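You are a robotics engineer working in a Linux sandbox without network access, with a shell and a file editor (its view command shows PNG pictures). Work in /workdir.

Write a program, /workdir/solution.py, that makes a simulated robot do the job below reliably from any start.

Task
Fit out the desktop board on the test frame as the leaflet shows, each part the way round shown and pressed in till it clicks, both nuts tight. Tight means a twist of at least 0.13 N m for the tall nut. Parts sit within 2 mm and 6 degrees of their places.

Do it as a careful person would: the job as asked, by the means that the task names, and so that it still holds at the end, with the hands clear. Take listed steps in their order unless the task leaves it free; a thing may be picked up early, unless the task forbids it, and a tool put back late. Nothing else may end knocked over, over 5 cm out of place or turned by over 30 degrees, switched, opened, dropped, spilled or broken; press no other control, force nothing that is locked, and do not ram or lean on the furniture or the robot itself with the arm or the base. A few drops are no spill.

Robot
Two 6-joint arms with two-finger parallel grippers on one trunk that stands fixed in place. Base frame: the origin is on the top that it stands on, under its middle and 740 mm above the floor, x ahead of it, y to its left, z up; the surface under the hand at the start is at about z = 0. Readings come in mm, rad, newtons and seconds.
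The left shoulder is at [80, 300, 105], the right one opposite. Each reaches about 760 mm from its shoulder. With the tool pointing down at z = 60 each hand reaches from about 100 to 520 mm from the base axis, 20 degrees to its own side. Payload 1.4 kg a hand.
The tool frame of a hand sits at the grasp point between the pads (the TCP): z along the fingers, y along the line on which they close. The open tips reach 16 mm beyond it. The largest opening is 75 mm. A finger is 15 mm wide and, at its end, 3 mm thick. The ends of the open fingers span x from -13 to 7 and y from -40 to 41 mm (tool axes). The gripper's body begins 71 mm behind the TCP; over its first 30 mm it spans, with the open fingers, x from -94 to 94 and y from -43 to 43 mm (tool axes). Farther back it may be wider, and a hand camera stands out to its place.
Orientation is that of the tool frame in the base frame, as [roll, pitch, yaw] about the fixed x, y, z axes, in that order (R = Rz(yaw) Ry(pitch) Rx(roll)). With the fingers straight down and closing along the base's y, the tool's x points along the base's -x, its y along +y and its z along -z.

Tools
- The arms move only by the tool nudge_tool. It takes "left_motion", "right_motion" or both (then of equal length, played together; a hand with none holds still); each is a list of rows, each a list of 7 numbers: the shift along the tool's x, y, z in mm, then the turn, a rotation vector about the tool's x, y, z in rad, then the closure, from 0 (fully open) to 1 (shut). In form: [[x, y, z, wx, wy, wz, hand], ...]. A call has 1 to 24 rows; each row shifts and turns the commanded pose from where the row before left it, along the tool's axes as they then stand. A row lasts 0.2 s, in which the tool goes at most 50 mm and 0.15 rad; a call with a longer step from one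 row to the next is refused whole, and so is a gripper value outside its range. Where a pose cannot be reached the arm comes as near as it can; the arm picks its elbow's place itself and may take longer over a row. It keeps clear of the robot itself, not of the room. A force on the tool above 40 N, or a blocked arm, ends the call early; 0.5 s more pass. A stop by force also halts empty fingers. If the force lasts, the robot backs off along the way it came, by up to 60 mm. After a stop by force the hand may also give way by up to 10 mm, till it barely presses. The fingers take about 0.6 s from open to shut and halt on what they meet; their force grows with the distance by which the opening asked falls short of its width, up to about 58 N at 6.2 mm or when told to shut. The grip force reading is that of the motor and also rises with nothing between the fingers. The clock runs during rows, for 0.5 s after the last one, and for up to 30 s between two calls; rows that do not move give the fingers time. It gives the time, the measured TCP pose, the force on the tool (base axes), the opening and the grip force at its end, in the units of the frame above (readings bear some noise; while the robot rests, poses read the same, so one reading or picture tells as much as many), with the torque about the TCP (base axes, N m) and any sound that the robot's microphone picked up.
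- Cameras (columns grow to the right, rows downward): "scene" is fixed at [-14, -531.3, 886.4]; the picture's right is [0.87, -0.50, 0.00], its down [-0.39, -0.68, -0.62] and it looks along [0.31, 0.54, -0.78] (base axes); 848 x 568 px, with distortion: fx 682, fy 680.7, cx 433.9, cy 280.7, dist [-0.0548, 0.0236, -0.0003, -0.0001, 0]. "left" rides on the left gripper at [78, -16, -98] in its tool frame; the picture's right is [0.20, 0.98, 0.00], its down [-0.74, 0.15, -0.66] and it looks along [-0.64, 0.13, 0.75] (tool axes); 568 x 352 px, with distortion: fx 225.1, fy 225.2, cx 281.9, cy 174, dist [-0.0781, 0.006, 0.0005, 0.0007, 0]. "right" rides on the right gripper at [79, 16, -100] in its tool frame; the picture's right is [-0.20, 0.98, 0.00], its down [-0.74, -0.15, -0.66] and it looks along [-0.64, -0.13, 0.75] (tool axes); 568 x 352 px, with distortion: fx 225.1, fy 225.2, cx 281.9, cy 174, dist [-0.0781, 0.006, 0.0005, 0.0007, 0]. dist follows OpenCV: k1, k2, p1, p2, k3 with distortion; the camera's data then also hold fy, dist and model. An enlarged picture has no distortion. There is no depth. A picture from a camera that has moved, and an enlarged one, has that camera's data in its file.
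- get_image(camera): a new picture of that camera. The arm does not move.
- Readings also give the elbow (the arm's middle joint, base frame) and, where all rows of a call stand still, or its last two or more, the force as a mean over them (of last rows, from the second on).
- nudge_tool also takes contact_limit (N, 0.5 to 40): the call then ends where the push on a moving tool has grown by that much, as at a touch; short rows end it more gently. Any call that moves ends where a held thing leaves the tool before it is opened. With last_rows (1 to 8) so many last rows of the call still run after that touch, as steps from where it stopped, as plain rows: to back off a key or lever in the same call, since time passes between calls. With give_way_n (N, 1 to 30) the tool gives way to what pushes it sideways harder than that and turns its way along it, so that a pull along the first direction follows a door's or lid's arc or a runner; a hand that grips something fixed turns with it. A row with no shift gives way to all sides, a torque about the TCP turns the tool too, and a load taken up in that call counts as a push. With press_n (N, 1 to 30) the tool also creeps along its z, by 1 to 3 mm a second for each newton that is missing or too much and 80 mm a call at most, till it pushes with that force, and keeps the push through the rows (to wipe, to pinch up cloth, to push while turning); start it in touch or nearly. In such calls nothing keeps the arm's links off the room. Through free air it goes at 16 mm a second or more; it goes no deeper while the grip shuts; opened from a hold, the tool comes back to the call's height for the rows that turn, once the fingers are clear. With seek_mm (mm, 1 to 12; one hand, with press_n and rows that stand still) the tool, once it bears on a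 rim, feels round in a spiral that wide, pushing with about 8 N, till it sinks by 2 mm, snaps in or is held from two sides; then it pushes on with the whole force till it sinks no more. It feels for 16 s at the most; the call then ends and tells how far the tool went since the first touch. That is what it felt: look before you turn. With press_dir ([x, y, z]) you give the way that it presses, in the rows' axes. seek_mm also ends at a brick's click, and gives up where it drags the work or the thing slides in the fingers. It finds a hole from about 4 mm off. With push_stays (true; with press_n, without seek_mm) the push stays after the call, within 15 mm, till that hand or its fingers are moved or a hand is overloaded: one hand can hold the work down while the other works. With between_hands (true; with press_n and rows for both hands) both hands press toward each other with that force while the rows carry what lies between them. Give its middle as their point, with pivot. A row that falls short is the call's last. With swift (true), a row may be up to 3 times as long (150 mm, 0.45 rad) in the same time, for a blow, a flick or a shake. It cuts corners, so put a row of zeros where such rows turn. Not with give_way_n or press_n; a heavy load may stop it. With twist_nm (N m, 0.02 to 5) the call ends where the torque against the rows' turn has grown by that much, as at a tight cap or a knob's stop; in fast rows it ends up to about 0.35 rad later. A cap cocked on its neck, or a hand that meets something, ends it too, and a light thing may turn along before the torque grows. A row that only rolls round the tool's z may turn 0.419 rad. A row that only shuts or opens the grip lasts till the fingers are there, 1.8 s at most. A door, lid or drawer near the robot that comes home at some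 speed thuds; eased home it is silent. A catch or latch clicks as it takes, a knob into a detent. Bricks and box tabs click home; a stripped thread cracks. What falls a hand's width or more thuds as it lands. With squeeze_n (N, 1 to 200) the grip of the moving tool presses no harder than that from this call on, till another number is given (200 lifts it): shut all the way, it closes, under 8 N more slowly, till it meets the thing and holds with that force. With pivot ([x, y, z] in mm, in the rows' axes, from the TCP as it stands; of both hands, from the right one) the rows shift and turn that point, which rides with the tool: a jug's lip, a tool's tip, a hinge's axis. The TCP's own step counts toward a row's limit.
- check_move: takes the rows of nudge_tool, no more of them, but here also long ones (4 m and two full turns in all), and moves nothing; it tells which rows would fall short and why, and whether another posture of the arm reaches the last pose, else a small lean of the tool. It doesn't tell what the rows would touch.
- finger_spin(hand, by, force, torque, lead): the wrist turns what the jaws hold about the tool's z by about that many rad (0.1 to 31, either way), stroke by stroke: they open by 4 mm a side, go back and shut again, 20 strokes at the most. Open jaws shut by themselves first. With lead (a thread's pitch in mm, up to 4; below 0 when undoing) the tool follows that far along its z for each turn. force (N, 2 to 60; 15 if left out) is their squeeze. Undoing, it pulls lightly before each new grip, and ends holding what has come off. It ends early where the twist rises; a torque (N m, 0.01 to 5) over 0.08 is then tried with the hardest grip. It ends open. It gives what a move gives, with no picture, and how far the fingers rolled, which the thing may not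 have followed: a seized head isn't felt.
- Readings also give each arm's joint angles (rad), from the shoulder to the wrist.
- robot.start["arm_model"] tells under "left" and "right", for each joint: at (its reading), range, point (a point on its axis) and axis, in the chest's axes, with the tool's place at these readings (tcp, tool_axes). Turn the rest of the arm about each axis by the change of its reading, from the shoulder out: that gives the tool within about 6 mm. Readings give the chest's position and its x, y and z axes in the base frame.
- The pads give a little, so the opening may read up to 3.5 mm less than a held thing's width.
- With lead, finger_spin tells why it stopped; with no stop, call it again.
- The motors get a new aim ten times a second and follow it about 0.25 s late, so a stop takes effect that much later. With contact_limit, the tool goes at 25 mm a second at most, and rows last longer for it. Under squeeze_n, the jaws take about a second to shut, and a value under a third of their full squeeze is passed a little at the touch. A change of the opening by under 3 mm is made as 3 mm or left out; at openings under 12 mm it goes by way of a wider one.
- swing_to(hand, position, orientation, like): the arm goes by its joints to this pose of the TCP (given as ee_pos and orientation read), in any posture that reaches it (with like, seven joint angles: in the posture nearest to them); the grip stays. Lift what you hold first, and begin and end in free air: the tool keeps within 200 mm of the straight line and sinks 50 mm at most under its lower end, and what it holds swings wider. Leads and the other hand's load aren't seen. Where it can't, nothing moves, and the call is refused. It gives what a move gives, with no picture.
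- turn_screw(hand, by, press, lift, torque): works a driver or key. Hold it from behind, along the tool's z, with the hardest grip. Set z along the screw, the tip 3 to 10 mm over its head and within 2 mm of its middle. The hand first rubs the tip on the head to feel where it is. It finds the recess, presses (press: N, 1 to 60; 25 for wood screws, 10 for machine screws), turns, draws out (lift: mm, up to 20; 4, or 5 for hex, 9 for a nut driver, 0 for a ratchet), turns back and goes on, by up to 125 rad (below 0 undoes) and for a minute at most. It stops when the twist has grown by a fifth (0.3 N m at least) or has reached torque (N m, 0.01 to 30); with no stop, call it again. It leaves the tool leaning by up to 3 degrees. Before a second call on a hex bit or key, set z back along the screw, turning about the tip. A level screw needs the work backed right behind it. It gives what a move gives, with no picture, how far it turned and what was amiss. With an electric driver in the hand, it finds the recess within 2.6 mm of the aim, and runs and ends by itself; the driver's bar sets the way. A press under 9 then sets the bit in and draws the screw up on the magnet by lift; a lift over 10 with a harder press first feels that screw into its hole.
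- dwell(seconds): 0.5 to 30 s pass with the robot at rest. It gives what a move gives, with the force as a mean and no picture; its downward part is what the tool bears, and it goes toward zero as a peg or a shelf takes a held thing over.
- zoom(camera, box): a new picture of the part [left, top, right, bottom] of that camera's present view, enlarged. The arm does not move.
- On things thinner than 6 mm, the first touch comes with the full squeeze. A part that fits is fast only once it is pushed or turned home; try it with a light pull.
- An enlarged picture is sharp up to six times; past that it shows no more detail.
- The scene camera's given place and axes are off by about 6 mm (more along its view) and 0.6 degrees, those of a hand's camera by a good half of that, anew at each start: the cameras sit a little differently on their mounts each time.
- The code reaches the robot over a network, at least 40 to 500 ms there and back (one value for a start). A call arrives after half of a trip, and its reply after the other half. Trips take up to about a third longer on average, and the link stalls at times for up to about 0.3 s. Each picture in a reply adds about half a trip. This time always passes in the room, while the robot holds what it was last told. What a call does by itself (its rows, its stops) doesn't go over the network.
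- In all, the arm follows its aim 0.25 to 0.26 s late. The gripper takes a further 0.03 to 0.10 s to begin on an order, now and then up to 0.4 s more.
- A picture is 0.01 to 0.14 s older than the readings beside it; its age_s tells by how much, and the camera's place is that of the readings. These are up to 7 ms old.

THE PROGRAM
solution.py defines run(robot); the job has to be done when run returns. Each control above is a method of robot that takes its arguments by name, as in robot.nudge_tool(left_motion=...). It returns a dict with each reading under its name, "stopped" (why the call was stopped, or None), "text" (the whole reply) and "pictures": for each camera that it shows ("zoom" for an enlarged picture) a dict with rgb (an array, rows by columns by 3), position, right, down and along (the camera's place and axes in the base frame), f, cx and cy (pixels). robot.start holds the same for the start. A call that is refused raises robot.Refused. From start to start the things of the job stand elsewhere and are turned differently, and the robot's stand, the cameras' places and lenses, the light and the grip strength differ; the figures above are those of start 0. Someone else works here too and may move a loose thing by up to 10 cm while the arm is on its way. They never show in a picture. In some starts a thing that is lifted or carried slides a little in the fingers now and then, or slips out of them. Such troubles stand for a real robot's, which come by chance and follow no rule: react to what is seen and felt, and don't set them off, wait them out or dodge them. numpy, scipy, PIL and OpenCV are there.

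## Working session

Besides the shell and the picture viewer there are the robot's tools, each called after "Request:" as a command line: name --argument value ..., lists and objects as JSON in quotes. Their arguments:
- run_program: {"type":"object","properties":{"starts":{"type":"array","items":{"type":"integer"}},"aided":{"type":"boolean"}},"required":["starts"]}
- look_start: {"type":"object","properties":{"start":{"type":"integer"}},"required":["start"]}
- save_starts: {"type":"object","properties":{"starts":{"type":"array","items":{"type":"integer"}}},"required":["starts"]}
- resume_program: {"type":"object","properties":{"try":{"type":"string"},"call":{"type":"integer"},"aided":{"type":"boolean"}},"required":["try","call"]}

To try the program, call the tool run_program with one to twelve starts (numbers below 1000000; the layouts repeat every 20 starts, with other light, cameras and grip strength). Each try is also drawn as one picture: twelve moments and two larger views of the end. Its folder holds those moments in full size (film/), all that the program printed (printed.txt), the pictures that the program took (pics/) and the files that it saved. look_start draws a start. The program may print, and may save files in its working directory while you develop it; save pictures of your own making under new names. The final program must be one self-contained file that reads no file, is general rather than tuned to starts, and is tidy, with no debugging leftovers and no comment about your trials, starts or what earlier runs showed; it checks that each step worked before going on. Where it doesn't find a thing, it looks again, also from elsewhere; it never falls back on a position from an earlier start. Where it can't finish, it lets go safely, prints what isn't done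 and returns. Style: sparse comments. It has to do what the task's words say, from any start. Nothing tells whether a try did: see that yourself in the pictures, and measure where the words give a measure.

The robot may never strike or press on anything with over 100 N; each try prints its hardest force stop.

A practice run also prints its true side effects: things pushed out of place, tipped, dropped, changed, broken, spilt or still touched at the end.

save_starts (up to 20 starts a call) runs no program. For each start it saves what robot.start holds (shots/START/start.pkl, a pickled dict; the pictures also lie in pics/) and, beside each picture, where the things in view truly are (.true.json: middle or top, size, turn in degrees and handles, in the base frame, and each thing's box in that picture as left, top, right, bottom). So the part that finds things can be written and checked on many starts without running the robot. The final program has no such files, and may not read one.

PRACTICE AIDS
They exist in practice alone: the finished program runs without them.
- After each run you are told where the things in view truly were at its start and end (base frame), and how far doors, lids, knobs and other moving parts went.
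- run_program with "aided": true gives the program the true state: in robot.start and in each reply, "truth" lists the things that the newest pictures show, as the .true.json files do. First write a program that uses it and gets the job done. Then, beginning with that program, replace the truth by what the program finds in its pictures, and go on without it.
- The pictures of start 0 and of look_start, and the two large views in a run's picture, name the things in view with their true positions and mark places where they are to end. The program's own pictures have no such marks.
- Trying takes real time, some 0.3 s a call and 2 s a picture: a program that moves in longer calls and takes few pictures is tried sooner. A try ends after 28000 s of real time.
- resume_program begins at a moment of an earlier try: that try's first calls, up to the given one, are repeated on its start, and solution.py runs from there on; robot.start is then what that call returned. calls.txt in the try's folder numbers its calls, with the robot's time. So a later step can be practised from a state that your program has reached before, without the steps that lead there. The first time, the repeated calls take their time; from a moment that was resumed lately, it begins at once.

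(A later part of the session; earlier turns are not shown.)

```bash
cd /workdir; cat src/c_parts.py; cat src/e_find.py
```

```text
# ---------------------------------------------------------------- parts
# A part's frame has the axes that it has when fitted, and sits at the middle of its foot.

UP, DOWN, FACES, ENDS = np.eye(3), rx(PI), [rx(PI / 2), rx(-PI / 2)], [ry(PI / 2), ry(-PI / 2)]
LEVEL = rz(np.arange(12) * PI / 12)[..., 0]


class Grip:
    """A way to hold a part: the tool's pose G in its frame, a point midway between the pads, and their distance.

    A grip that fits is good for setting the part in. At an opening under empty, the fingers hold nothing.
    """

    def __init__(self, G, point, width, cost, fits, empty, plain=None):
        self.G, self.point, self.width, self.cost, self.fits, self.empty = G, point, width, cost, fits, empty
        self.plain = plain or self

    def moved(self, G):
        return Grip(G, self.point, self.width, self.cost, self.fits, self.empty, self.plain)


def pinches(point, axes, width, reaches=(8, 4.5), cost=0.0, fits=False, least=None):
    """Grips from all round a closing axis, whose fingertips reach so far beyond the point."""
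    grips = []
    for y, k, reach, flip in itertools.product(np.reshape(axes, (-1, 3)), range(24), reaches, (1, -1)):
        z = rmat(y * k * PI / 12) @ (EY if y[2] else -EZ)
        G = pose(np.c_[np.cross(flip * y, z), flip * y, z], point) @ shift(1, 0, reach - TIP)
        grips.append(Grip(G, point, width, cost + 0.08 * (reaches[0] - reach), fits, 0.7 * (least or width) - 2))
    return grips


def sparing(solids, grips):
    """The grips in which the fingers can shut all the way without meeting the solids."""
    P, swept = Shape(solids).cloud(2), hand_model(1, 0, slack=12.0)
    return [grip for grip in grips if swept.distance(app(inv(grip.G), P), 2) > 1.2]


class Part:
    """A thing to fit, at one of its seats; its foot meets the socket entry mm above the seat.

    It looks alike when turned about z by one of its turns. Rests are the ways it may lie, tumbles further ways after
    a fall, and holders where it may stand. Nips are grips of last resort, to draw it out of a tight spot.
    It is pushed in with up to first_push N as it is carried, and then in its holds or, without any, on its top.
    """
    name, solids, grips, nips, seats, rests, tumbles, holders, holds = "", [], [], [], [], [UP], [], [], []
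    turns, entry, lean, drop, rolls, first_push = 1, 0.0, 0.7, 0.0, [0], 36
    shiny, snaps, barrel = False, True, False

    def __init__(self):
        self.shape, self.twins = Shape(self.solids, self.shiny), pose(rz(np.arange(self.turns) * 2 * PI / self.turns))
        self.T = self.spread = self.seat = self.holder = self.grip = None
        self.sole = self.shape.V[self.shape.V[:, 2] < 0.1] * (self.turns < 8)
        self.guesses, self.rejected, self.clicks, self.pushes, self.source = [], [], 0, 0, None
        self.lost = self.planted = self.done = False

    def above(self, height):
        return self.seat @ shift(0, 0, height)

    @property
    def now(self):
        return self.T if self.holder is None else self.holder.tool @ inv(self.grip.G)

    def offset(self):
        """How far the foot is beside its seat and above it, and how much the part leans."""
        T = max((inv(self.seat) @ self.T @ twin for twin in self.twins), key=lambda T: T[0, 0])
        miss = app(T, self.sole) - self.sole
        return np.hypot(miss[:, 0], miss[:, 1]).max(), miss[:, 2].max(), angle(T[:3, 2], EZ)

    def askew(self):
        """Whether the part leans in its socket by more than it should."""
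        miss = app(self.T, self.shape.centre) - app(self.seat, self.shape.centre)
        return norm(miss[:2]) > 1.4 or self.offset()[2] > 0.07

    def same(self, A, B):
        """Whether two poses of the part amount to one."""
        centre = shift(self.shape.centre)
        return any(np.all(gap(A @ centre, B @ twin @ centre) < np.array([8, 0.5])) for twin in self.twins)

    def pinched(self, T, spread):
        """The pose near T in which the pads lie flat on the held part, and its spread: it can only slide between them."""
        G = inv(T) @ self.holder.tool
        y = G[:3, 1]
        flat = unit(y * ([1, 1, 0] if self.barrel else abs(y) == abs(y).max()))
        G, across = turned(G, swing(y, flat), app(G, 8 * EZ)), np.outer(flat, flat)
        G = shift(across @ (self.grip.point - G[:3, 3])) @ G
        free = block_diag(UP - across, across + np.outer(EZ, EZ) * self.barrel)
        return self.holder.tool @ inv(G), widen(free @ spread, 0.06, 0.0012)

    def snug(self):
        """The pose that the part has at its height if it is in its socket, and its spread: its foot cannot move aside."""
        pivot = np.eye(6)
        pivot[:3, 3:] = np.cross(np.eye(3), -self.shape.centre)
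        return self.above((self.T - self.seat)[2, 3]), pivot * [0.25, 0.25, 2.5, 0.015, 0.015, 0.004]

    def entered(self):
        aside, above, lean = self.offset()
        depth = self.entry - above
        return aside < (3 if depth > np.clip(self.entry - 1.5, 2.3, 3) else 1.7) and depth > min(2, self.entry / 3) and lean < 0.14

    def outline(self, T=None):
        return app(self.now if T is None else T, self.shape.cloud(self.shape.radius / 2))


class Processor(Part):
    name, seats, holders, entry, tumbles = "processor", [(CPU_X, CPU_Y, 4)], [(-95, 175, -13.5)], 2.6, [DOWN]
    solids = (prism([(-18.75, -18.75), (18.75, -18.75), (18.75, 18.75), (-12.75, 18.75), (-18.75, 12.75)], 0, 1.4, GREEN)
              + prism([(-12.75, 18.75), (-18.75, 12.75), (-18.75, 7.75), (-7.75, 18.75)], 1.4, 1.45, ORANGE)
              + prism(rounded(1, -1, 28.1, 28.1, 3), 1.4, 3.95, STEEL, round_=True))
    grips, drop, snaps, first_push = [], 2.0, False, 0
    for reach, cost in (1.6, 0), (0.7, 0.6), (0.2, 1.6):
        grips += pinches((0, 0, 0.6), [EX, EY], 37.5, (reach,), cost, True, 28)


class Cooler(Part):
    name, seats, turns, entry, snaps, first_push = "cooler", [(CPU_X, CPU_Y, 8.2)], 2, 11, False, 14
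    tumbles = [DOWN, ry(PI / 2), rx(1.0)]
    solids = box(0, 0, 54, 54, 0, 30, STEEL, top=GREY) + box(0, 0, 16, 94, 0.15, 3.05, STEEL)
    for y in -40, 40:
        solids += rod(0, y, 5.1, 3.05, 3.1, DARK, 12)
    for u, v in CORNERS:
        solids += box(22.6 * u, 26.2 * v, 8.6, 1.5, 30, 34, DARK) + box(26.2 * u, 22.6 * v, 1.5, 8.6, 30, 34, DARK)
    grips = pinches((0, 0, 23), EX, 54, (7,), fits=True) + pinches((0, 0, 23), EY, 54, (7,), 0.3, True)


class Nut(Part):
    name, seats, turns, entry, lean = "nut", [(CPU_X, y, 11.2) for y in STUD_Y], 24, 8.7, 0.2
    shiny, snaps, barrel = True, False, True
    rests, holders, first_push = [ry(1.5), ry(1.25), ry(1.8), UP, DOWN], [(-95, y, MAT_Z) for y in (250, 305)], 0
    solids = rod(0, 0, 11, 0, 32, STEEL) + rod(0, 0, 17.8, 32, 43.9, STEEL) + rod(0, 0, 4.7, -0.05, 43.95, DARK, 12)
    grips = pinches((0, 0, 38), LEVEL, 17.8, (7, 4.5), fits=True)
    for z in 22, 13, 5:
        grips += pinches((0, 0, z), LEVEL, 11, (8, 4.5, 3), (22 - z) / 30)


class Fan(Part):
    name, seats, turns, entry, first_push, tumbles = "fan", [(CPU_X, CPU_Y, 38.2)], 4, 3.8, 22, [DOWN, rx(PI / 2)]
    solids = (prism(rounded(0, 0, 50, 50, 3), 0, 15, BLACK, top=(.2, .2, .2), round_=True)
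              + rod(0, 0, 46.8, 15, 15.03, BLACK, 28) + rod(0, 0, 19.1, 15, 15.06, RED))
    grips = pinches((0, 0, 9.5), [EX, EY], 50, (5.5, 3), fits=True)


class Memory(Part):
    name, seats, entry, first_push = "memory stick", [(-46, -24, 1.5), (-71, -24, 1.5)], 15.6, 14
    rests, tumbles, holders = ENDS, [DOWN], [(x, 250, MAT_Z) for x in (15, -35)]
    holds = [pinches((0, y, 24), EX, 6.6, (7,)) for y in (-53, 53)]
    solids = (box(0, 0, 1.3, 133, 0, 31, GREEN) + box(0, 0, 6.6, 126, 7.3, 32, RED)
              + box(0, 37, 5.5, 38.2, 32, 32.05, WHITE) + box(0, 37, 6.7, 38.2, 13.2, 27.1, WHITE))
    grips = pinches((0, 0, 24), EX, 6.6, (8, 5), fits=True) + pinches((0, 0, 16), EZ, 32, (4,), 1.0)
    for y in -35, 35:
        grips += pinches((0, y, 24), EX, 6.6, (8,), 0.4) + pinches((0, y, 16), EZ, 32, (4, 2.5), 1.2)
    nips = [grip for y in (-56, 0, 56) for z in (12, 27) for grip in pinches((0, y, z), EX, 6.6, (4,), 1.0)]


class Power(Part):
    name, seats, rests, holders, entry = "power module", [(30, -90, 2)], [UP] + FACES, [(60, -315, MAT_Z)], 9
    solids = (prism([(-25.5, -4.2), (25.5, -4.2), (25.5, 4.2), (-21.8, 4.2), (-25.5, 0.5)], 0, 9.25, WHITE)
              + box(0, 0, 52, 11.2, 9.25, 15, WHITE) + block(-23, 23, -5.35, -1.2, 15, 37.9, BLACK)
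              + prism(rounded(0, 2.6, 40.4, 5.3, 2.2), 15, 35.9, ORANGE, round_=True))
    grips = (pinches((0, 0, 28), EY, 10.6, (8,), fits=True) + pinches((0, -3, 28), EX, 46, (6, 2.5), 0.5, True)
             + pinches((0, 0, 9), EX, 52, (7, 4, 2.5), 0.2))
    for x in -15, 15:
        grips += pinches((x, 0, 9), EY, 11, (6,), 0.4) + pinches((x, -2.5, 19), EZ, 38, (6, 2.5), 0.8)
    holds = [[grip for grip in grips if grip.fits]]


class Boot(Part):
    name, seats, rests, holders, turns, entry = "boot stick", [(68, -38, 3)], ENDS[:1], [(-70, -315, MAT_Z)], 2, 9.5
    tumbles, waist, cap = FACES[:1], rounded(0, 0, 9, 18, 2.9), rounded(0, 0, 6.6, 15.6, 1.7)
    solids = (box(0, 0, 4.55, 12, 0, 9.9, STEEL) + taper(cap, waist, 9.9, 11.1, YELLOW)
              + taper(waist, waist, 11.1, 46.75, YELLOW) + taper(waist, cap, 46.75, 48, YELLOW))
    grips = (pinches((0, 0, 39), EX, 9, (8,), fits=True) + pinches((0, 0, 39), EY, 18, (8, 3.5), 0.3, True)
             + pinches((0, 0, 18), EX, 9, cost=0.3) + pinches((0, 0, 18), EY, 18, (8, 3.5), 0.3))
    holds = [[grip for grip in grips if grip.fits]]


class Beeper(Part):
    name, seats, holders, turns, entry = "beeper", [(68, 25, 2)], [(-70, -245, MAT_Z)], 2, 7
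    rests = [ry(lean) @ rz(roll) for lean in (1.35, 1.57, 1.9) for roll in (0, 0.8, 1.6, 2.4)] + [UP, DOWN]
    rolls, barrel = np.arange(4) * PI / 4, True
    solids = box(0, 0, 4, 9.9, 0, 11.6, BLACK) + rod(0, 0, 12, 11.6, 22.5, BLACK) + rod(0, 0, 2.5, 22.5, 22.55, WHITE, 12)
    grips = pinches((0, 0, 17.5), LEVEL, 12, (4.5,), fits=True) + pinches((0, 0, 17.5), LEVEL, 12, (3,), 0.2)
    for z, cost in (4.3, 0.2), (2.5, 0.3), (0.7, 0.6):
        grips += sparing(solids[1:], pinches((0, 0, z), LEVEL, 10.8, (4, 2.5), cost, least=4))


class Graphics(Part):
    name, seats, rests, holders, entry = "graphics card", [(8, 66, 2.5)], FACES, [(20, -180, MAT_Z)], 7.1
    solids = (block(-42, 28.6, -0.8, 0.8, 0, 5.4, GOLD) + block(31.4, 42, -0.8, 0.8, 0, 5.4, GOLD)
              + box(0, 0, 84, 1.6, 5.4, 7.8, GREEN) + block(-72.2, 68, -0.8, 0.8, 7.8, 60, GREEN)
              + block(-44.4, 27.7, -10.7, -0.8, 14, 56.7, BLACK) + block(56, 68, -9.2, -0.8, 19.7, 45.8, BLUE)
              + block(68, 69.3, -15.3, 1.2, 7.9, 67.7, STEEL))
    grips = pinches((0, -5.25, 49), EY, 12.1, (8,), fits=True) + pinches((-8, -5.25, 21), EY, 12.1, (8,), 0.3)
    for x in -28, -8, 15:
        grips += pinches((x, 0, 30), EZ, 60, (6, 3), 0.6) + pinches((x, -7, 35.3), EZ, 42.7, (4.5,), 0.3)
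    for x in -58, 42:
        grips += pinches((x, 0, 50), EY, 1.6, (8,), 1.0)
    grips += pinches((-57, 0, 33.9), EZ, 52.2, (6, 3), 1.8)
    nips = [grip for x, z in ((-62, 16), (-62, 52), (-30, 6), (15, 6), (44, 15), (44, 53))
            for grip in pinches((x, 0, z), EY, 1.6, (5,), 1.0)]
    holds = [pinches((x, -5.25, 49), EY, 12.1, (8,)) for x in (-28, 20)]


class Tester(Part):
    name, seats, rests, holders, entry = "test card", [(38, 92, 2.7)], FACES, [(60, -250, MAT_Z)], 7.2
    solids = (block(-12, 2.75, -0.8, 0.8, 0, 5.2, GOLD) + block(5.3, 12, -0.8, 0.8, 0, 5.2, GOLD)
              + box(0, 0, 24, 1.6, 5.2, 7.75, RED) + slab(rounded(-2, 31.6, 56, 47.7, 2), -0.8, 0.8, RED, round_=True)
              + block(-16, 12, -7.1, -0.8, 33.7, 52.5, BLACK) + block(-12, 8, -2, -0.8, 12.3, 28.2, BLACK))
    grips = (pinches((0, -3.25, 45), EY, 7.9, (8,), fits=True) + pinches((-2, -0.6, 20), EY, 2.8, (7,), 0.4)
             + pinches((-4, 0, 27.7), EZ, 55.5, (5, 2.5), 1.0))
    for z in 18, 32:
        grips += pinches((-2, 0, z), EX, 56, (5, 2.5), 0.6)
    nips = [grip for x in (-24, 20) for z in (15, 31, 48) for grip in pinches((x, 0, z), EY, 1.6, (4,), 1.0)]
    holds = [[grip for grip in grips if grip.fits]]


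KINDS = Processor, Cooler, Nut, Nut, Fan, Memory, Memory, Power, Boot, Beeper, Graphics, Tester


# ---------------------------------------------------------------- finding parts

def alike(rgb, colour):
    """How well pixels pass for a colour, from 0 to 1."""
    d = np.log(rgb + 0.08) - np.log(np.asarray(colour, np.float32) + 0.08)
    light = (d[..., 0] + d[..., 1] + d[..., 2]) / 3
    tint = d[..., 0] ** 2 + d[..., 1] ** 2 + d[..., 2] ** 2 - 3 * light ** 2
    vivid = np.ptp(colour, axis=-1)
    return 1 / (1 + light ** 2 / 0.2 + tint / (0.02 + 0.35 * vivid ** 2)) ** 1.5


def spread_of(T, move, lift, lean, turn):
    """The spread of a pose, along and about level and upright axes."""
    return np.kron(np.eye(2), T[:3, :3].T) * [move, move, lift, lean, lean, turn]


class Fit:
    """A shape's pose T, fitted to views together with their own poses.

    With anchor, the views are also laid on the fixtures. A held shape moves with the camera of the stand rider.
    Blur makes small things seem bigger or smaller, so each stand may misjudge the shape's distance.
    """

    def __init__(self, shape, T, spread, views, scene, blur, anchor=False, rider=None, finest=0.25):
        self.shape, self.views, self.scene = shape, views, scene
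        stands = {view.stand: view for view in views}
        centre = shift(shape.centre)
        rays = np.array([app(inv(view.rough) @ T, shape.centre) for view in views]) * 0.5 / shape.radius
        depths = [6 + 6 * len(stands) + list(stands).index(view.stand) for view in views]

        def poses(x):
            moves = {stand: view.rough @ step(view.doubt @ x[6 * k + 6:6 * k + 12]) @ inv(view.rough)
                     for k, (stand, view) in enumerate(stands.items())}
            part = moves.get(rider, HERE) @ T @ centre @ step(spread @ x[:6]) @ inv(centre)
            return part, [moves[view.stand] @ view.rough for view in views]

        def relative(x):
            part, cameras = poses(x)
            back = inv(np.array(cameras))
            return np.concatenate([pose(UP, rays * x[depths, None]) @ back @ part, back][:1 + anchor])

        def settle(x):
            self.T, self.cameras = poses(x)
            for view, C in zip(views, self.cameras):
                view.C = C

        x = np.zeros(6 + 7 * len(stands))
        for b in stages(blur, finest):
            settle(x)
            edges = [Edges(view, self.stack(view), 4, 400) for view in views]
            if anchor:
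                edges += [Edges(view, self.stack(view, 1), 6, 400) for view in views]
            x, covariance = solve([e.search(2.5 * b * e.scale) for e in edges], relative, x, [b, b, 0.8 * b, 0.6 * b])
        settle(x)
        matches = [e.match(M) for e, M in zip(edges, relative(x))]
        self.edges, self.anchored = share(matches[:len(views)]), share(matches[len(views):])
        self.spread = spread @ np.linalg.cholesky(covariance[:6, :6])
        self.colours = self.colour_share()
        self.quality = self.edges * self.colours ** 0.5

    def stack(self, view, first=0):
        things = [(self.shape, self.T), (FIXTURES, HERE)]
        return [things[first], things[1 - first]] + self.scene + view.hidden_by()

    def colour_share(self):
        """How much better the shape's colours explain the pictures than what is behind it, patch by patch."""
        scores, tints = [], []
        for view in self.views:
            corners = np.clip(view.project(app(self.T, self.shape.V)), 0, view.size - 1)
            uv = np.stack(np.meshgrid(*np.linspace(corners.min(0), corners.max(0), 44).T), -1).reshape(-1, 2)
            _, which, colour, normal = view.cast(uv, self.stack(view))
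            shown = (which == 0) & view.inside(uv, 2)
            rgb, behind = view.read(uv[shown]), view.cast(uv[shown], self.stack(view)[1:])[2]
            own, other = alike(rgb, colour[shown]), np.nan_to_num(alike(rgb, behind))
            scores.append(1.3 * own / (own + 0.3 + other * (1 - alike(behind, colour[shown]) ** 2).clip(0, 1)))
            tints.append(np.round((colour / shading(normal))[shown] @ [100, 1e4, 1e6]))
        _, patch, sizes = np.unique(np.concatenate(tints), return_inverse=True, return_counts=True)
        weights = (np.minimum(sizes / 8, 1) * sizes ** -0.6)[patch]
        return float(np.nan_to_num(np.concatenate(scores), nan=0.5) @ weights / (weights.sum() + 1e-9))


def skin(shape, T, leans, spacing):
    """Points that a shape at T shows to leaning cameras high above, their colours and normals, and the last camera."""
    size, found = 4 * shape.radius + 60, []
    uv = plane((0, 0), (size, size), spacing, 0)[..., :2].reshape(-1, 2)
    for lean in leans:
        camera = Camera(pose(lean) @ pose(DOWN, (0, 0, 2000)), 4000, (size, size))
        depth, which, colour, normal = camera.cast(uv, [(shape, T)])
        P = app(camera.C, np.insert((uv - camera.c) / camera.f, 2, 1, 1) * depth[:, None])
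        found.append(np.c_[P, colour / shading(normal), normal][which == 0])
    return *np.split(np.vstack(found), 3, 1), camera


class Relief:
    """Maps of edges and colours at a stack of heights over the bench, from views taken from above."""
    CELL, LAYER, BINS = 2.0, 3.0, 6
    PALETTE = np.array([GREEN, ORANGE, WHITE, STEEL, BLACK, RED, YELLOW, GOLD, BLUE], np.float32)

    def __init__(self, views, low, high):
        self.P = plane(low, high, self.CELL, 0).astype(np.float32)
        self.P[..., 2] = cv2.GaussianBlur(ground(self.P[..., 0], self.P[..., 1]), (0, 0), 6)
        self.views, self.layers = views, {}
        self.sources = [self.source(view) for view in views]

    @staticmethod
    def source(view):
        """The picture, smoothed to the maps' grain, and how much each pixel counts."""
        uv = np.stack(np.meshgrid(*(np.arange(0, n, 8.0) for n in view.size)), -1)
        rays = np.insert((uv - view.c) / view.f, 2, 1, -1) @ view.C[:3, :3].T
        steep = np.clip(-rays[..., 2] / np.linalg.norm(rays, axis=-1), 0, 1)
        clear = (view.cast(uv.reshape(-1, 2), view.hidden_by())[1] < 0).reshape(steep.shape)
        clear = cv2.erode(clear.astype(np.uint8), np.ones((3, 3)), borderValue=0)
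        weight = cv2.resize((clear * steep ** 6).astype(np.float32), view.rgb.shape[1::-1])
        return np.dstack([cv2.GaussianBlur(view.rgb, (0, 0), 0.5 * view.f / (view.C[2, 3] - MAT_Z)), weight])

    def layer(self, k):
        if k not in self.layers:
            total = np.zeros((self.BINS + len(self.PALETTE), *self.P.shape[:2]), np.float32)
            weights = np.full(self.P.shape[:2], 0.02, np.float32)
            for view, source in zip(self.views, self.sources):
                uv = view.project(self.P + k * self.LAYER * EZ).astype(np.float32)
                flat = cv2.remap(source, uv, None, cv2.INTER_LINEAR)
                j, i, m, n = cv2.boundingRect(np.uint8(flat[..., 3] > 0.02))
                if min(m, n) > 3:
                    window = np.s_[..., i:i + n, j:j + m]
                    rgb, weight = flat[i:i + n, j:j + m, :3], flat[window[1:] + (3,)]
                    total[window] += weight * np.array(self.edge_maps(rgb) + self.colour_maps(rgb))
                    weights[window] += weight
            self.layers[k] = np.uint8(255 * total / weights)
        return self.layers[k]

    def colour_maps(self, rgb):
        other = 0.3 + alike(rgb, PINK) + 0.5 * alike(rgb, MAT)
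        return [1.3 * own / (own + other) for own in (alike(rgb, colour) for colour in self.PALETTE)]

    def edge_maps(self, rgb):
        sharp = np.log(rgb + 0.15)
        sharp -= 0.8 * cv2.GaussianBlur(sharp, (0, 0), 2)
        gx, gy = (cv2.Sobel(sharp, -1, 1 - k, k, scale=0.25) for k in (1, 0))
        xx, xy, yy = (np.einsum("ijc,ijc->ij", a, b) for a, b in ((gx, gx), (gx, gy), (gy, gy)))
        total = xx + yy + 1e-9
        strength = total / (total + 0.04)
        return [strength * ((xx * c * c + 2 * xy * c * s + yy * s * s) / total) ** 3
                for c, s in rz(np.arange(self.BINS) * PI / self.BINS)[:, :2, 0].astype(np.float32)]

    def pattern(self, shape, T):
        """What a lying shape shows from above: edge points with their directions, and points with their colours."""
        P, colours, _, camera = skin(shape, T, [rx(0.45), rx(-0.45), ry(0.45), ry(-0.45), UP], 2 + shape.radius / 6)
        tints, edges = cdist(colours, self.PALETTE).argmin(1), Edges(camera, [(shape, T)], 3 + shape.radius / 6)
        patches = [np.flatnonzero(tints == k) for k in np.unique(tints)]
        i = np.concatenate([i[np.linspace(0, len(i) - 1, int(1.3 * len(i) ** 0.4)).astype(int)] for i in patches])
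        j = np.searchsorted(np.cumsum(edges.weight), np.linspace(0, 0.999, 70) * edges.weight.sum())
        X, n = app(T, edges.X[j]), edges.n[j] @ camera.C[:3, :2].T
        around = np.vstack([X + 5 * n, X - 5 * n])
        around = around[cKDTree(P[:, :2]).query(around[:, :2])[0] > 4][::2]
        nearest = tints[cKDTree(P).query(around)[1]]
        return X, np.arctan2(n[:, 1], n[:, 0]), P[i], tints[i] + self.BINS, around, nearest + self.BINS

    def mean(self, P, channels):
        """The mean of the maps at points P, for each place of their origin."""
        total = np.zeros(self.P.shape[:2], np.uint16)
        rows, columns = total.shape
        for (i, j, k), channel in zip(np.rint(P / [self.CELL, self.CELL, self.LAYER]).astype(int), channels):
            if abs(i) < rows and abs(j) < columns:
                total[max(-i, 0):rows - max(i, 0), max(-j, 0):columns - max(j, 0)] += self.layer(
                    max(k, 0))[channel, max(i, 0):rows - max(-i, 0), max(j, 0):columns - max(-j, 0)]
        return total / np.float32(255 * len(P))

    def free(self, scene):
        """Where no thing of a scene lies."""
        taken = np.zeros(self.P.shape[:2], np.uint8)
        for shape, T in scene:
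            V = np.int32(np.rint((app(T, shape.V) - self.P[0, 0])[:, 1::-1] / self.CELL))
            for v0, v1, *_ in shape.spans:
                cv2.fillConvexPoly(taken, cv2.convexHull(V[v0:v1]), 1)
        return taken == 0

    def guesses(self, part, allowed, count, before=None):
        """The likeliest poses of a part whose middle lies where allowed, and that an earlier relief did not show."""
        found, shape = [], part.shape
        for rest in part.rests + part.tumbles * bool(before):
            T = pose(rest, -rest @ shape.centre)
            T[2, 3] -= app(T, shape.V)[:, 2].min()
            X, directions, P, tints, around, nearest = self.pattern(shape, T)
            span = 2 * PI / (part.turns if abs(rest[2, 2]) > 0.99 else 1)
            n = int(span * np.max(np.linalg.norm(X[:, :2], axis=1)) / 4.5) + 1
            for yaw in np.arange(n) * span / n:
                bins = np.rint((directions + yaw) * self.BINS / PI).astype(int) % self.BINS
                now, *then = (r.mean(X @ rz(-yaw), bins)
                              * (r.mean(P @ rz(-yaw), tints) - 0.6 * r.mean(around @ rz(-yaw), nearest)).clip(0)
                              for r in (self, before) if r)
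                score = (now - sum(then)) * allowed
                for _ in range(3):
                    _, best, _, (j, i) = cv2.minMaxLoc(score)
                    found.append((best, pose(rz(yaw), self.P[i, j]) @ T))
                    cv2.circle(score, (j, i), 8, 0, -1)
        kept = []
        for best, T in sorted(found, key=lambda f: -f[0]):
            near = [gap(T @ shift(shape.centre), K @ shift(shape.centre)) for _, K in kept]
            near = [turn for distance, turn in near if distance < 12]
            if len(kept) < count and len(near) < 4 and min(near, default=PI) > 0.6:
                kept.append((best, T))
        return [T for _, T in kept]


class Clues:
    """By how much each spot of a view is likelier to show one of some colours than what is known to be there."""

    def __init__(self, view, palette, scene):
        self.view, uv = view, plane((0, 0), view.size, 2, 0)[..., :2]
        depth, _, known, _ = view.cast(uv.reshape(-1, 2), scene + [(FIXTURES, HERE)] + view.hidden_by())
        rgb, known = view.read(uv), np.nan_to_num(known).reshape(*uv.shape[:2], 3)
        usual = cv2.dilate(np.maximum(alike(rgb, known), alike(rgb, 0.6 * known)), np.ones((3, 3)))
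        self.odds = np.log((alike(rgb[..., None, :], 0.9 * palette) + 0.1) / (usual[..., None] + 0.1))
        self.depth = depth.reshape(usual.shape)

    def places(self, chance, count):
        """Random points in front of the likely spots."""
        odds = np.maximum(self.odds.max(-1), 0) ** 2 * (self.depth < 600) + 1e-9
        i, j = np.unravel_index(chance.choice(odds.size, count, p=odds.ravel() / odds.sum()), odds.shape)
        rays = np.insert((2 * np.c_[i, j] - self.view.c) / self.view.f, 2, 1, 1)
        return app(self.view.C, rays * (self.depth[i, j] - chance.exponential(20, count))[:, None])

    def weigh(self, T, P, N, tints):
        """The odds over the area that points P with normals N cover in the picture, for many poses."""
        view, M, total = self.view, (inv(self.view.C) @ T).astype(np.float32), np.zeros(len(T))
        k = np.flatnonzero(view.inside(view.pixels(M[:, :3, 3]), -P.max() * view.f / 150))
        R = np.swapaxes(M[k, :3, :3], 1, 2)
        Q = P @ R + M[k, None, :3, 3]
        uv = view.pixels(Q)
        i, j = np.moveaxis(np.clip(uv / 2 + 0.5, 0, np.array(self.depth.shape) - 1).astype(int), -1, 0)
        area = np.maximum(-np.sum(N @ R * Q, -1), 0) / np.maximum(Q[..., 2], 100) ** 3 * view.inside(uv)
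        total[k] = np.sum(area * np.where(Q[..., 2] < self.depth[i, j] + 3, self.odds[i, j, tints], -0.2), 1)
        return total


def strewn(part, views, scene, area, chance):
    """Poses of a part that may have fallen any way and on anything: random ones that climb to where its colours are."""
    centre, radius = shift(part.shape.centre), part.shape.radius
    P, colours, N, _ = skin(part.shape, inv(centre), [UP, DOWN, *FACES, *ENDS], radius / 5)
    palette, tints = np.unique(colours.round(2), axis=0, return_inverse=True)
    clues = [Clues(view, palette, scene) for view in views]

    def weigh(T):
        return sum(clue.weigh(T, np.float32(P), np.float32(N), tints) for clue in clues)

    def leaders(count):
        """The best poses, but only so many at one place."""
        order = np.argsort(-score)
        _, cell = np.unique(T[order, :2, 3] // (radius + 15), axis=0, return_inverse=True)
        rank = np.cumsum(cell[:, None] == np.arange(cell.max() + 1), 0)[np.arange(len(cell)), cell]
        return order[rank <= count / 8][:count]

    X = np.vstack([clue.places(chance, 16000 // len(clues)) for clue in clues])
    X = X[np.all((X[:, :2] > area[0]) & (X[:, :2] < np.minimum(area[1], (150, 900))), 1)]
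    if not len(X):
        return []
    R = Rotation.random(len(X), chance).as_matrix()
    T = pose(R, X - (R @ chance.choice(P, len(X))[..., None])[..., 0])
    score, kept = weigh(T), []
    for reach in np.geomspace(0.35, 0.04, 70):
        k = leaders(int(2e4 * reach ** 2) + 250)
        x = chance.normal(0, reach, (len(k), 6)) * chance.uniform(0, 1, (len(k), 6))
        moved = T[k] @ pose(Rotation.from_rotvec(x[:, 3:]).as_matrix(), 0.7 * radius * x[:, :3])
        new = weigh(moved)
        T, score = np.where((new > score[k])[:, None, None], moved, T[k]), np.maximum(new, score[k])
    for A in T[np.argsort(-score)] @ inv(centre):
        near = [B for B in kept if gap(A @ centre, B @ centre)[0] < radius]
        if len(kept) < 30 and len(near) < 8 and not any(part.same(A, B) for B in near):
            kept.append(A)
    return kept


def best_views(views, shape, T, scene, count):
    """The views that show a thing best."""
    P, rated = app(T, shape.cloud(shape.radius / 2)), []
    for view in views:
        Q = app(inv(view.C), P)
        uv = view.pixels(Q)
        shown = np.mean(view.inside(uv, 4) & (view.cast(uv, scene + view.hidden_by())[0] > Q[:, 2] - 4))
        if shown > 0.15:
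            rated.append((shown * view.f * (view.C[2, 3] - T[2, 3]) / norm(Q.mean(0)) ** 2, view))
    return [view for _, view in sorted(rated, key=lambda r: -r[0])[:count]]


def try_pose(shape, T, views, scene, blur=2.5, finest=0.7):
    """A fit from a rough pose, marked down where it floats or sinks into something."""
    fit = Fit(shape, T, spread_of(T, blur + 1, blur + 1, 0.25, 0.2), views, scene, blur, finest=finest)
    room = clearance(app(fit.T, shape.cloud(4)), scene + [(FIXTURES, HERE)], 20)
    buried = covered(app(fit.T, shape.cloud(shape.radius / 4)) + 3 * EZ,
                     [(FIXTURES, HERE), (TABLE, HERE), (BACKDROP, shift(18 * EX))])
    likely = np.interp(room, [-9, -5, 4, 10], [0.4, 1, 1, 0.5]) * np.interp(buried, [0.15, 0.6], [1, 0.5])
    fit.quality, fit.trust = likely * fit.quality, likely * fit.edges * min(1 - 0.08 * shape.shiny, 2 * fit.colours)
    return fit


def search(part, relief, before, scene, allowed, hints):
    """Fits of a part in its holders, at its likeliest other places and at some hinted poses."""
    allowed = allowed * relief.free(scene[1:]) * np.where(relief.free([(HOLDERS, HERE)]), 1, 0.7).astype(np.float32)
    guesses = [pose(rz(turn), holder) for holder in part.holders for turn in (0, PI)[:1 + part.turns % 2]]
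    guesses = [T for T in guesses if clearance(app(T, part.shape.centre)[None], scene[1:], 1) > 0]
    for earlier in (None, before) if before else (None,):
        guesses += relief.guesses(part, allowed, 30 if part.shape.radius < 30 else 8, earlier)
    return [try_pose(part.shape, T, views, scene, blur) for poses, blur in ((guesses, 2.5), (hints, 4)) for T in poses
            if (views := best_views(relief.views, part.shape, T, scene, 3))]
```

```bash
cd /workdir; cat src/j_handle.py; cat dev/pairs.py; cat dev/off.py; cat dev/d2.py; cat runs/032_start110/printed.txt | tail -40
```

```text
# ---------------------------------------------------------------- handling parts

SURE, DOUBTFUL = 0.68, 0.57


def settled(part, T):
    """A lying part's pose, moved to where it touches the bench if it nearly does."""
    room = clearance(app(T, part.shape.cloud(2.5)), [(FIXTURES, HERE), (TABLE, HERE)], 5)
    return shift(0, 0, -room) @ T if abs(room) < 4 and ground(*T[:2, 3]) < 0 else T


def slides(part):
    """Poses that a held part may have after sliding between the pads."""
    pads = part.holder.tool @ shift(0, 0, 10)
    return [pads @ pose(ry(turn), move) @ inv(pads) @ part.now
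            for turn in (0, 0.2, -0.2, 0.5, -0.5) for move in (0 * EZ, 6 * EZ, -5 * EZ, 6 * EX, -6 * EX)]


def better(fit, others, margin):
    """A fit, or the best of some others if it meets more edges by a margin."""
    return max([fit, *others], key=lambda other: other.edges + margin * (other is fit))


class Handler(Planner):
    """Picks parts up, passes them between the hands and lays them down, by sight."""

    def around(self, part):
        return [(TABLE, HERE)] + self.loose(part)

    def nearer_arm(self, p):
        return self.left if app(inv(self.left.base), p)[1] > 0 else self.right

    def aim(self, arm, part, points, cost, later=None):
        """Takes the arm's camera to where it sees the points well."""
        near = max(140.0, 1.3 * norm(np.ptp(points, axis=0)))
        self.visit(arm, points, near + np.array([0, 50, 110, 190]), cost, [part], later)

    def inspect(self, part):
        """Fits a part that is not held to two close pictures from different sides."""
        arm = self.nearer_arm(part.T[:3, 3])
        self.park(arm.other)
        views, points, first = [], part.outline(), np.zeros(3)
        for _ in range(2):
            self.aim(arm, part, points, lambda ways, q: 6 * (ways[:, 2] - 0.8) ** 2 + 3 * (ways @ first - 0.45) ** 2)
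            views.append(self.shoot(arm, points, 18))
            first = unit(views[-1].C[:3, 3] - points.mean(0))
        return self.study(part, views)

    def study(self, part, views):
        """The most trusted fit near a part's pose; if that is poor, from many starts and with less faith in the cameras."""
        shape, scene, centre = part.shape, self.around(part), shift(part.shape.centre)
        best = max((try_pose(shape, part.T @ pose(rz(roll)), views, scene, blur, 0.3)
                    for roll in part.rolls for blur in (2.5, 5)), key=lambda fit: fit.trust)
        for view in views:
            view.doubt = np.diag(np.repeat([1.5, 0.008], 3))
        for k in range(40):
            if best.trust > SURE + 0.08 * bool(k) or best.trust < 0.25 and k > 12:
                break
            T = (part.T, best.T)[k % 2]
            T = turned(T, rz(PI * (k % 6 > 3)), app(T, shape.centre)) @ centre
            T = T @ step(self.chance.normal(0, np.repeat([2.5, 4 / shape.radius], 3))) @ inv(centre)
            best = max(best, try_pose(shape, T, views, scene, (2.5, 4)[k // 2 % 2], 0.3), key=lambda fit: fit.trust)
        return best

    def sight(self, part, arms, points, spares, blur, anchor=None):
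        """Fits a part and the cameras to new pictures, and corrects the arms' places by that.

        With an anchor, the cameras are also laid on the fixtures and have to meet that share of their edges.
        """
        holder, views = part.holder, []
        for arm in arms:
            views += [self.shoot(arm, P, spare, arm) for P, spare in zip(points, spares)]
        for view in views:
            view.doubt = np.diag(np.repeat([0.4 + 0.6 * blur, 0.002 + 0.003 * blur], 3))

        def fit_from(T, spread, blur):
            return Fit(part.shape, T, spread, views, self.around(part), blur, anchor is not None, holder, 0.2)

        if holder:
            rolls = part.rolls if gap(part.now, part.seat)[0] > 20 else [0]
            fit, *rolled = (fit_from(*part.pinched(part.now @ pose(rz(roll)), part.spread), blur) for roll in rolls)
            fit, wide = better(fit, rolled, 0.03), widen(part.spread, 2, 0.06)
            if fit.edges < 0.6:
                fit = better(fit, (fit_from(*part.pinched(T, wide), 2.5) for T in slides(part)), 0.06)
                fit = better(fit, [fit_from(part.now, wide, 2.5)], 0.12)
        elif part.planted:
            T, spread = part.snug()
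            fit = better(fit_from(T, spread, blur), [fit_from(part.seat, spread, blur)], 0.03)
            fit = better(fit, [fit_from(part.T, spread_of(T, 1, 2.5, 0.05, 0.05), blur)], 0.1)
        else:
            fit = fit_from(part.T, part.spread, blur)
        fit.good = fit.edges > 0.45 and fit.colours > 0.25 and fit.anchored >= (anchor or 0)
        if fit.good:
            for arm, move in {view.arm: C @ inv(view.rough) for view, C in zip(views, fit.cameras)}.items():
                arm.fix = rigid(move @ arm.fix)
            part.T, part.spread = rigid(fit.T), widen(fit.spread, 0.1, 0.003)
            if holder:
                part.grip = part.grip.moved(inv(part.T) @ holder.tool)
        return fit

    def close_on(self, arm, part, grip):
        """Takes an open hand from its standoff to the grip, by sight, and shuts it; on a wide part gently at first."""
        for back in 12, 0:
            blind = not part.holder and hidden(arm.tool @ arm.eye, part.outline(), self.loose(part)) > 0.7
            if not (blind or self.sight(part, [arm] + [part.holder] * bool(part.holder), [part.outline()], [10],
                                        2.5 if back else 1, None if part.holder else 0).good):
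                raise Trouble(f"the {part.name} is not where it was")
            self.line(arm, part.T @ grip.G @ shift(0, 0, -back), 4 if back else 2)
        for squeeze in (9, 200) if grip.width > 16 else (200,):
            if self.jaws(arm, 0, squeeze_n=squeeze)["stopped"] or arm.opening > grip.width + 3.5:
                raise Trouble(f"the fingers do not shut on the {part.name}")
        if arm.opening < grip.empty:
            raise Trouble(f"the {part.name} is not between the fingers")

    def take_up(self, arm, part, grip):
        if part.holder:
            part.holder.load = None
        arm.load, part.holder, part.grip = part, arm, grip.moved(inv(part.T) @ arm.tool)
        part.spread = widen(part.spread, 1.0, 0.04)

    def check_hold(self, part):
        """Measures how a part sits in the hand, with the other hand's camera too if need be."""
        arm = part.holder
        if self.sight(part, [arm], [part.outline()], [10], 2).good:
            return
        own = unit((arm.tool @ arm.eye)[:3, 3] - part.now[:3, 3])
        self.aim(arm.other, part, part.outline(), lambda ways, q: 3 * (ways @ own) ** 2)
        if not self.sight(part, self.arms, [part.outline()], [25], 3).good:
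            if arm.opening > 1:
                self.lay_down(part)
            else:
                self.release(arm)
            part.lost = True
            raise Trouble(f"the {part.name} is not seen in the hand")

    def grasp(self, part, arm, grip):
        self.park(arm.other)
        self.jaws(arm, self.opening_for(arm, part, part.T, grip))
        self.travel(arm, arm.joints(part.T @ grip.G @ shift(0, 0, -STANDOFF)))
        self.close_on(arm, part, grip)
        self.take_up(arm, part, grip)

    def pick(self, part, arm, grip):
        """Takes a part and lifts it; one that leans in a holder is set upright first, or it would jam."""
        part.source = part.T
        self.grasp(part, arm, grip)
        start = turned(arm.tool, swing(part.T[:3, 2], EZ) if part.T[2, 2] > 0.98 else UP, part.T[:3, 3])
        self.follow(arm, straight(arm.tool, start, 2) + straight(start, shift(0, 0, LIFT) @ start, 6))
        if arm.force[2] < -10 and arm.tool[2, 3] < start[2, 3] + LIFT - 5:
            self.line(arm, start, 4)
            self.let_go(part)
            raise Trouble(f"the {part.name} sticks")
        self.check_hold(part)

    def hand_over(self, part, grip):
        giver, taker = part.holder, part.holder.other
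        _, T = self.meeting(giver, part, part.grip, grip)
        if T is None:
            raise Trouble(f"the hands find no place to pass the {part.name}")
        self.park(taker)
        self.travel(giver, giver.joints(T @ part.grip.G))
        part.T = part.now
        self.jaws(taker, min(grip.width + 12, OPEN))
        self.travel(taker, taker.joints(part.T @ grip.G @ shift(0, 0, -STANDOFF - 10)))
        self.close_on(taker, part, grip)
        self.take_up(taker, part, grip)
        self.jaws(giver, min(giver.opening + 14, OPEN))
        self.line(giver, giver.tool @ shift(0, 0, -STANDOFF - 10), 10)
        self.check_hold(part)

    def let_go(self, part):
        arm = part.holder
        opening = self.opening_for(arm, part, shift(0, 0, 1) @ part.now, part.grip)
        self.release(arm)
        self.jaws(arm, opening)
        self.line(arm, arm.tool @ shift(0, 0, -STANDOFF), 8)

    def lay_down(self, part):
        """Puts a held part on the mat, if possible where a way to its seat starts."""
        arm, places = part.holder, list(itertools.islice(self.lodgings(part.holder, part, part.grip), 5))
        if not places:
            raise Trouble(f"there is no place to lay the {part.name}")
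        T = next((T for T in places if self.plan(part, T)), places[0])
        self.park(arm.other)
        self.travel(arm, arm.joints(shift(0, 0, LIFT) @ T @ part.grip.G))
        self.line(arm, shift(0, 0, 1.5) @ T @ part.grip.G, 3)
        self.let_go(part)
"""collects inspect close-up pairs (true places, false places) -> dev/offc/pairs.pkl"""
import sys,json; sys.path.insert(0,'/workdir/dev')
import off
from det import *
def ray(r,arm,n):
    p=json.load(open(r.files[n])); q=inverse(arm.side,camera_pose(p)@inv(arm.stated_mount))
    if not np.all(np.isfinite(q)) or 'zoom' not in r.files[n]: return None
    C=arm.tool_at(q)@arm.eye; return C[:3,3],unit(C[:3,:3]@[(284-p['cx'])/p['f'],(176-p['cy'])/p['f'],1]),p['f']
def pairs(r,lo,hi):
    ns=[n for n in sorted(r.files) if lo<n<hi]; k=0
    while k<len(ns)-1:
        a,b=ns[k:k+2]; k+=1
        if not 2<=b-a<=4: continue
        for arm in r.arms:
            A,B=ray(r,arm,a),ray(r,arm,b)
            if not(A and B) or A[1]@B[1]>0.9 or min(A[2],B[2])<330: continue
            t=np.linalg.lstsq(np.c_[A[1],-B[1]],B[0]-A[0],rcond=None)[0]; P,Q=A[0]+t[0]*A[1],B[0]+t[1]*B[1]
            if norm(P-Q)<14 and 110<min(t) and max(t)<380 and -40<P[2]<40 and r.nearer_arm(P) is arm: yield a,b,arm.name,(P+Q)/2; k+=1; break
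if __name__=='__main__':
  out=[]
  for run in sys.argv[2:]:
    r=off.job(run); n=int(run.split('start')[1])%20; TR=truth(n); r.spot(r.things,r.views,BENCH_AREA)
    Ts=[p.T for p in r.things]; PR=list(pairs(r,r.last,3400)); got=[]
    for k,p in enumerate(r.things):
        for m,x,th in TR:
            if KEY[p.name] not in m or k and type(r.things[k-1]) is type(p): continue
            same=[t for t in r.things if type(t) is type(p)]
            G=[T for t in same for T in [t.T]+t.guesses if norm(app(T,p.shape.centre)-x)<9]
            pr=next((q for q in PR if norm(q[3]-x)<16),None)
            if G and pr: out.append(dict(run=run,k=k,T=G[0],pair=pr,true=x,th=th,Ts=Ts)); got.append(p.name[:3])
    if run[-3:] in('110','108'):
        lo,hi=(415,1455) if run[-3:]=='110' else (1150,1900)
        out+=[dict(run=run,k=None,pair=q,Ts=Ts) for q in PR if lo<q[0]<hi and all(norm(q[3]-x)>30 for m,x,th in TR if 'nut' in m)]
    print(run,len(got),len(out),flush=True)
  pickle.dump(out,open(f'/workdir/dev/offc/pairs{sys.argv[1]}.pkl','wb'))
"""Rebuilds the calibration of a self-contained try from its saved pictures. off.job(run) -> Off"""
import sys,os,glob,json; sys.path.insert(0,'/workdir/dev')
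from dbg import *
from PIL import Image
START=pickle.load(open('/workdir/shots/0/start.pkl','rb'))
class Dummy:
    start=START
class Off(Job):
    def __init__(self,run):
        super().__init__(Dummy); self.robot=None
        self.files={int(os.path.basename(f).split('_')[0]):f for f in glob.glob(f'/workdir/runs/{run}/pics/*.json')}; del self.files[0]
        self.n=0
        for a in self.arms: a.q=PARKED.copy(); a.lens={k:v for k,v in a.lens.items()}
    def picture(self,n):
        f=self.files[n]; p=json.load(open(f)); p['rgb']=np.array(Image.open(f[:-5]+'.png').convert('RGB')); return p
    def call(self,control,camera=None,**k):
        self.n=min(n for n in self.files if n>self.n); p=self.picture(self.n); arm=getattr(self,camera)
        assert ('zoom' in self.files[self.n])==(control=='zoom'),(self.n,control)
        arm.reading=camera_pose(p)@inv(arm.stated_mount); arm.q=inverse(arm.side,arm.reading)
        return {'pictures':{'zoom':p,camera:p}}
    def visit(self,*a,**k): pass
    def park(self,arm): arm.q=PARKED.copy()
    def jaws(self,arm,o,**k): arm.opening=o
    def shoot(self,arm,points,spare=8,stand=None): return self.snap(arm,[0,0,1,1],stand)
    def view(self,n,arm=None,reg=True,opening=75):
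        best=None
        for a in [arm] if arm else self.arms:
            a.other.q=PARKED.copy(); a.opening=opening
            q=inverse(a.side,camera_pose(self.picture(n))@inv(a.stated_mount))
            if not np.all((q>JOINT_LOW)&(q<JOINT_HIGH)): continue
            self.n=n-1; v=self.snap(a,[0,0,1,1] if 'zoom' in self.files[n] else None); v.n=n; v.reg=False
            if not reg: return v
            v.reg=self.register(a,v)
            if v.reg: return v
            best=best or v
        return best
def job(run):
    f=f'/workdir/dev/offc/{run}.pkl'
    if os.path.exists(f): r=pickle.load(open(f,'rb'))
    else:
        r=Off(run); r.views=r.calibrate(); r.last=r.n
        for v in r.views: v.rgb=v.rgb.astype(np.float16)
        os.makedirs('/workdir/dev/offc',exist_ok=True); pickle.dump(r,open(f,'wb'))
    for v in r.views: v.rgb=v.rgb.astype(np.float32)
    seats=[p.seat for p in r.things]; r.things=[K() for K in KINDS]
    for p,s in zip(r.things,seats): p.seat=s
    return r
if __name__=='__main__':
    import off
    for run in sys.argv[1:]:
        try: r=off.job(run); print(run,len(r.views),r.last,[len(a.sightings) for a in r.arms],flush=True)
        except Exception as e: print(run,'ERR',repr(e))
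"""first-survey detection on rebuilt tries: rank of the true place among each part's guesses"""
import sys; sys.path.insert(0,'/workdir/dev')
import off
from det import *
def go(run,verbose=False):
    r=off.job(run); n=int(run.split('start')[1])%20; TR=truth(n); t=time.time()
    seen={}; s0=sol.search
    def s1(part,*a): seen[part]=F=s0(part,*a); return F
    sol.search=s1; r.spot(r.things,r.views,BENCH_AREA); sol.search=s0; out=[]
    for p in r.things:
        tr=[x for m,x,th in TR if KEY[p.name] in m]
        d=lambda T:min([norm(app(T,p.shape.centre)-x) for x in tr],default=-1)
        G=[T for T in [p.T]+p.guesses if T is not None]; rank=next((k for k,T in enumerate(G) if d(T)<9),None)
        F=seen[p]; good=[f for f in F if d(f.T)<9]; bad=[f for f in F if d(f.T)>20]
        q=lambda F:max(F,key=lambda f:f.quality) if F else None
        g,b=q(good),q(bad)
        if rank!=0 or p.name in('nut','beeper'):
            out.append(f"{p.name[:3]}{'' if rank==0 else '!'+str(rank)} "+(f"{g.quality:.2f}(e{g.edges:.2f}c{g.colours:.2f})#{F.index(g)}" if g else '-')+(f"/{b.quality:.2f}" if b else ''))
            if verbose and rank!=0:
                for f in sorted(F,key=lambda f:-f.quality)[:9]: print('   ',p.name,app(f.T,p.shape.centre).round(),f'q{f.quality:.2f} e{f.edges:.2f} c{f.colours:.2f} d{d(f.T):.0f}')
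    print(run[9:],f'{time.time()-t:.0f}s',' '.join(out),flush=True); return r
if __name__=='__main__':
    for run in sys.argv[1:]: go(run,len(sys.argv)==2)
nut: the nut is not to be found
nut: the nut is not to be found
nut: the nut is not to be found
nut: the nut is not to be found
nut: the nut is not to be found
nut: the nut sticks
boot stick: the boot stick is not where it was
beeper: the beeper is not to be found
beeper: the beeper is not to be found
beeper: the beeper is not to be found
beeper: the beeper is not to be found
beeper: the beeper is not to be found
beeper: the beeper is not to be found
beeper: the beeper is not to be found
beeper: the beeper is not to be found
Stopped: the beeper could not be fitted.
Not done: beeper, graphics card, test card.
```

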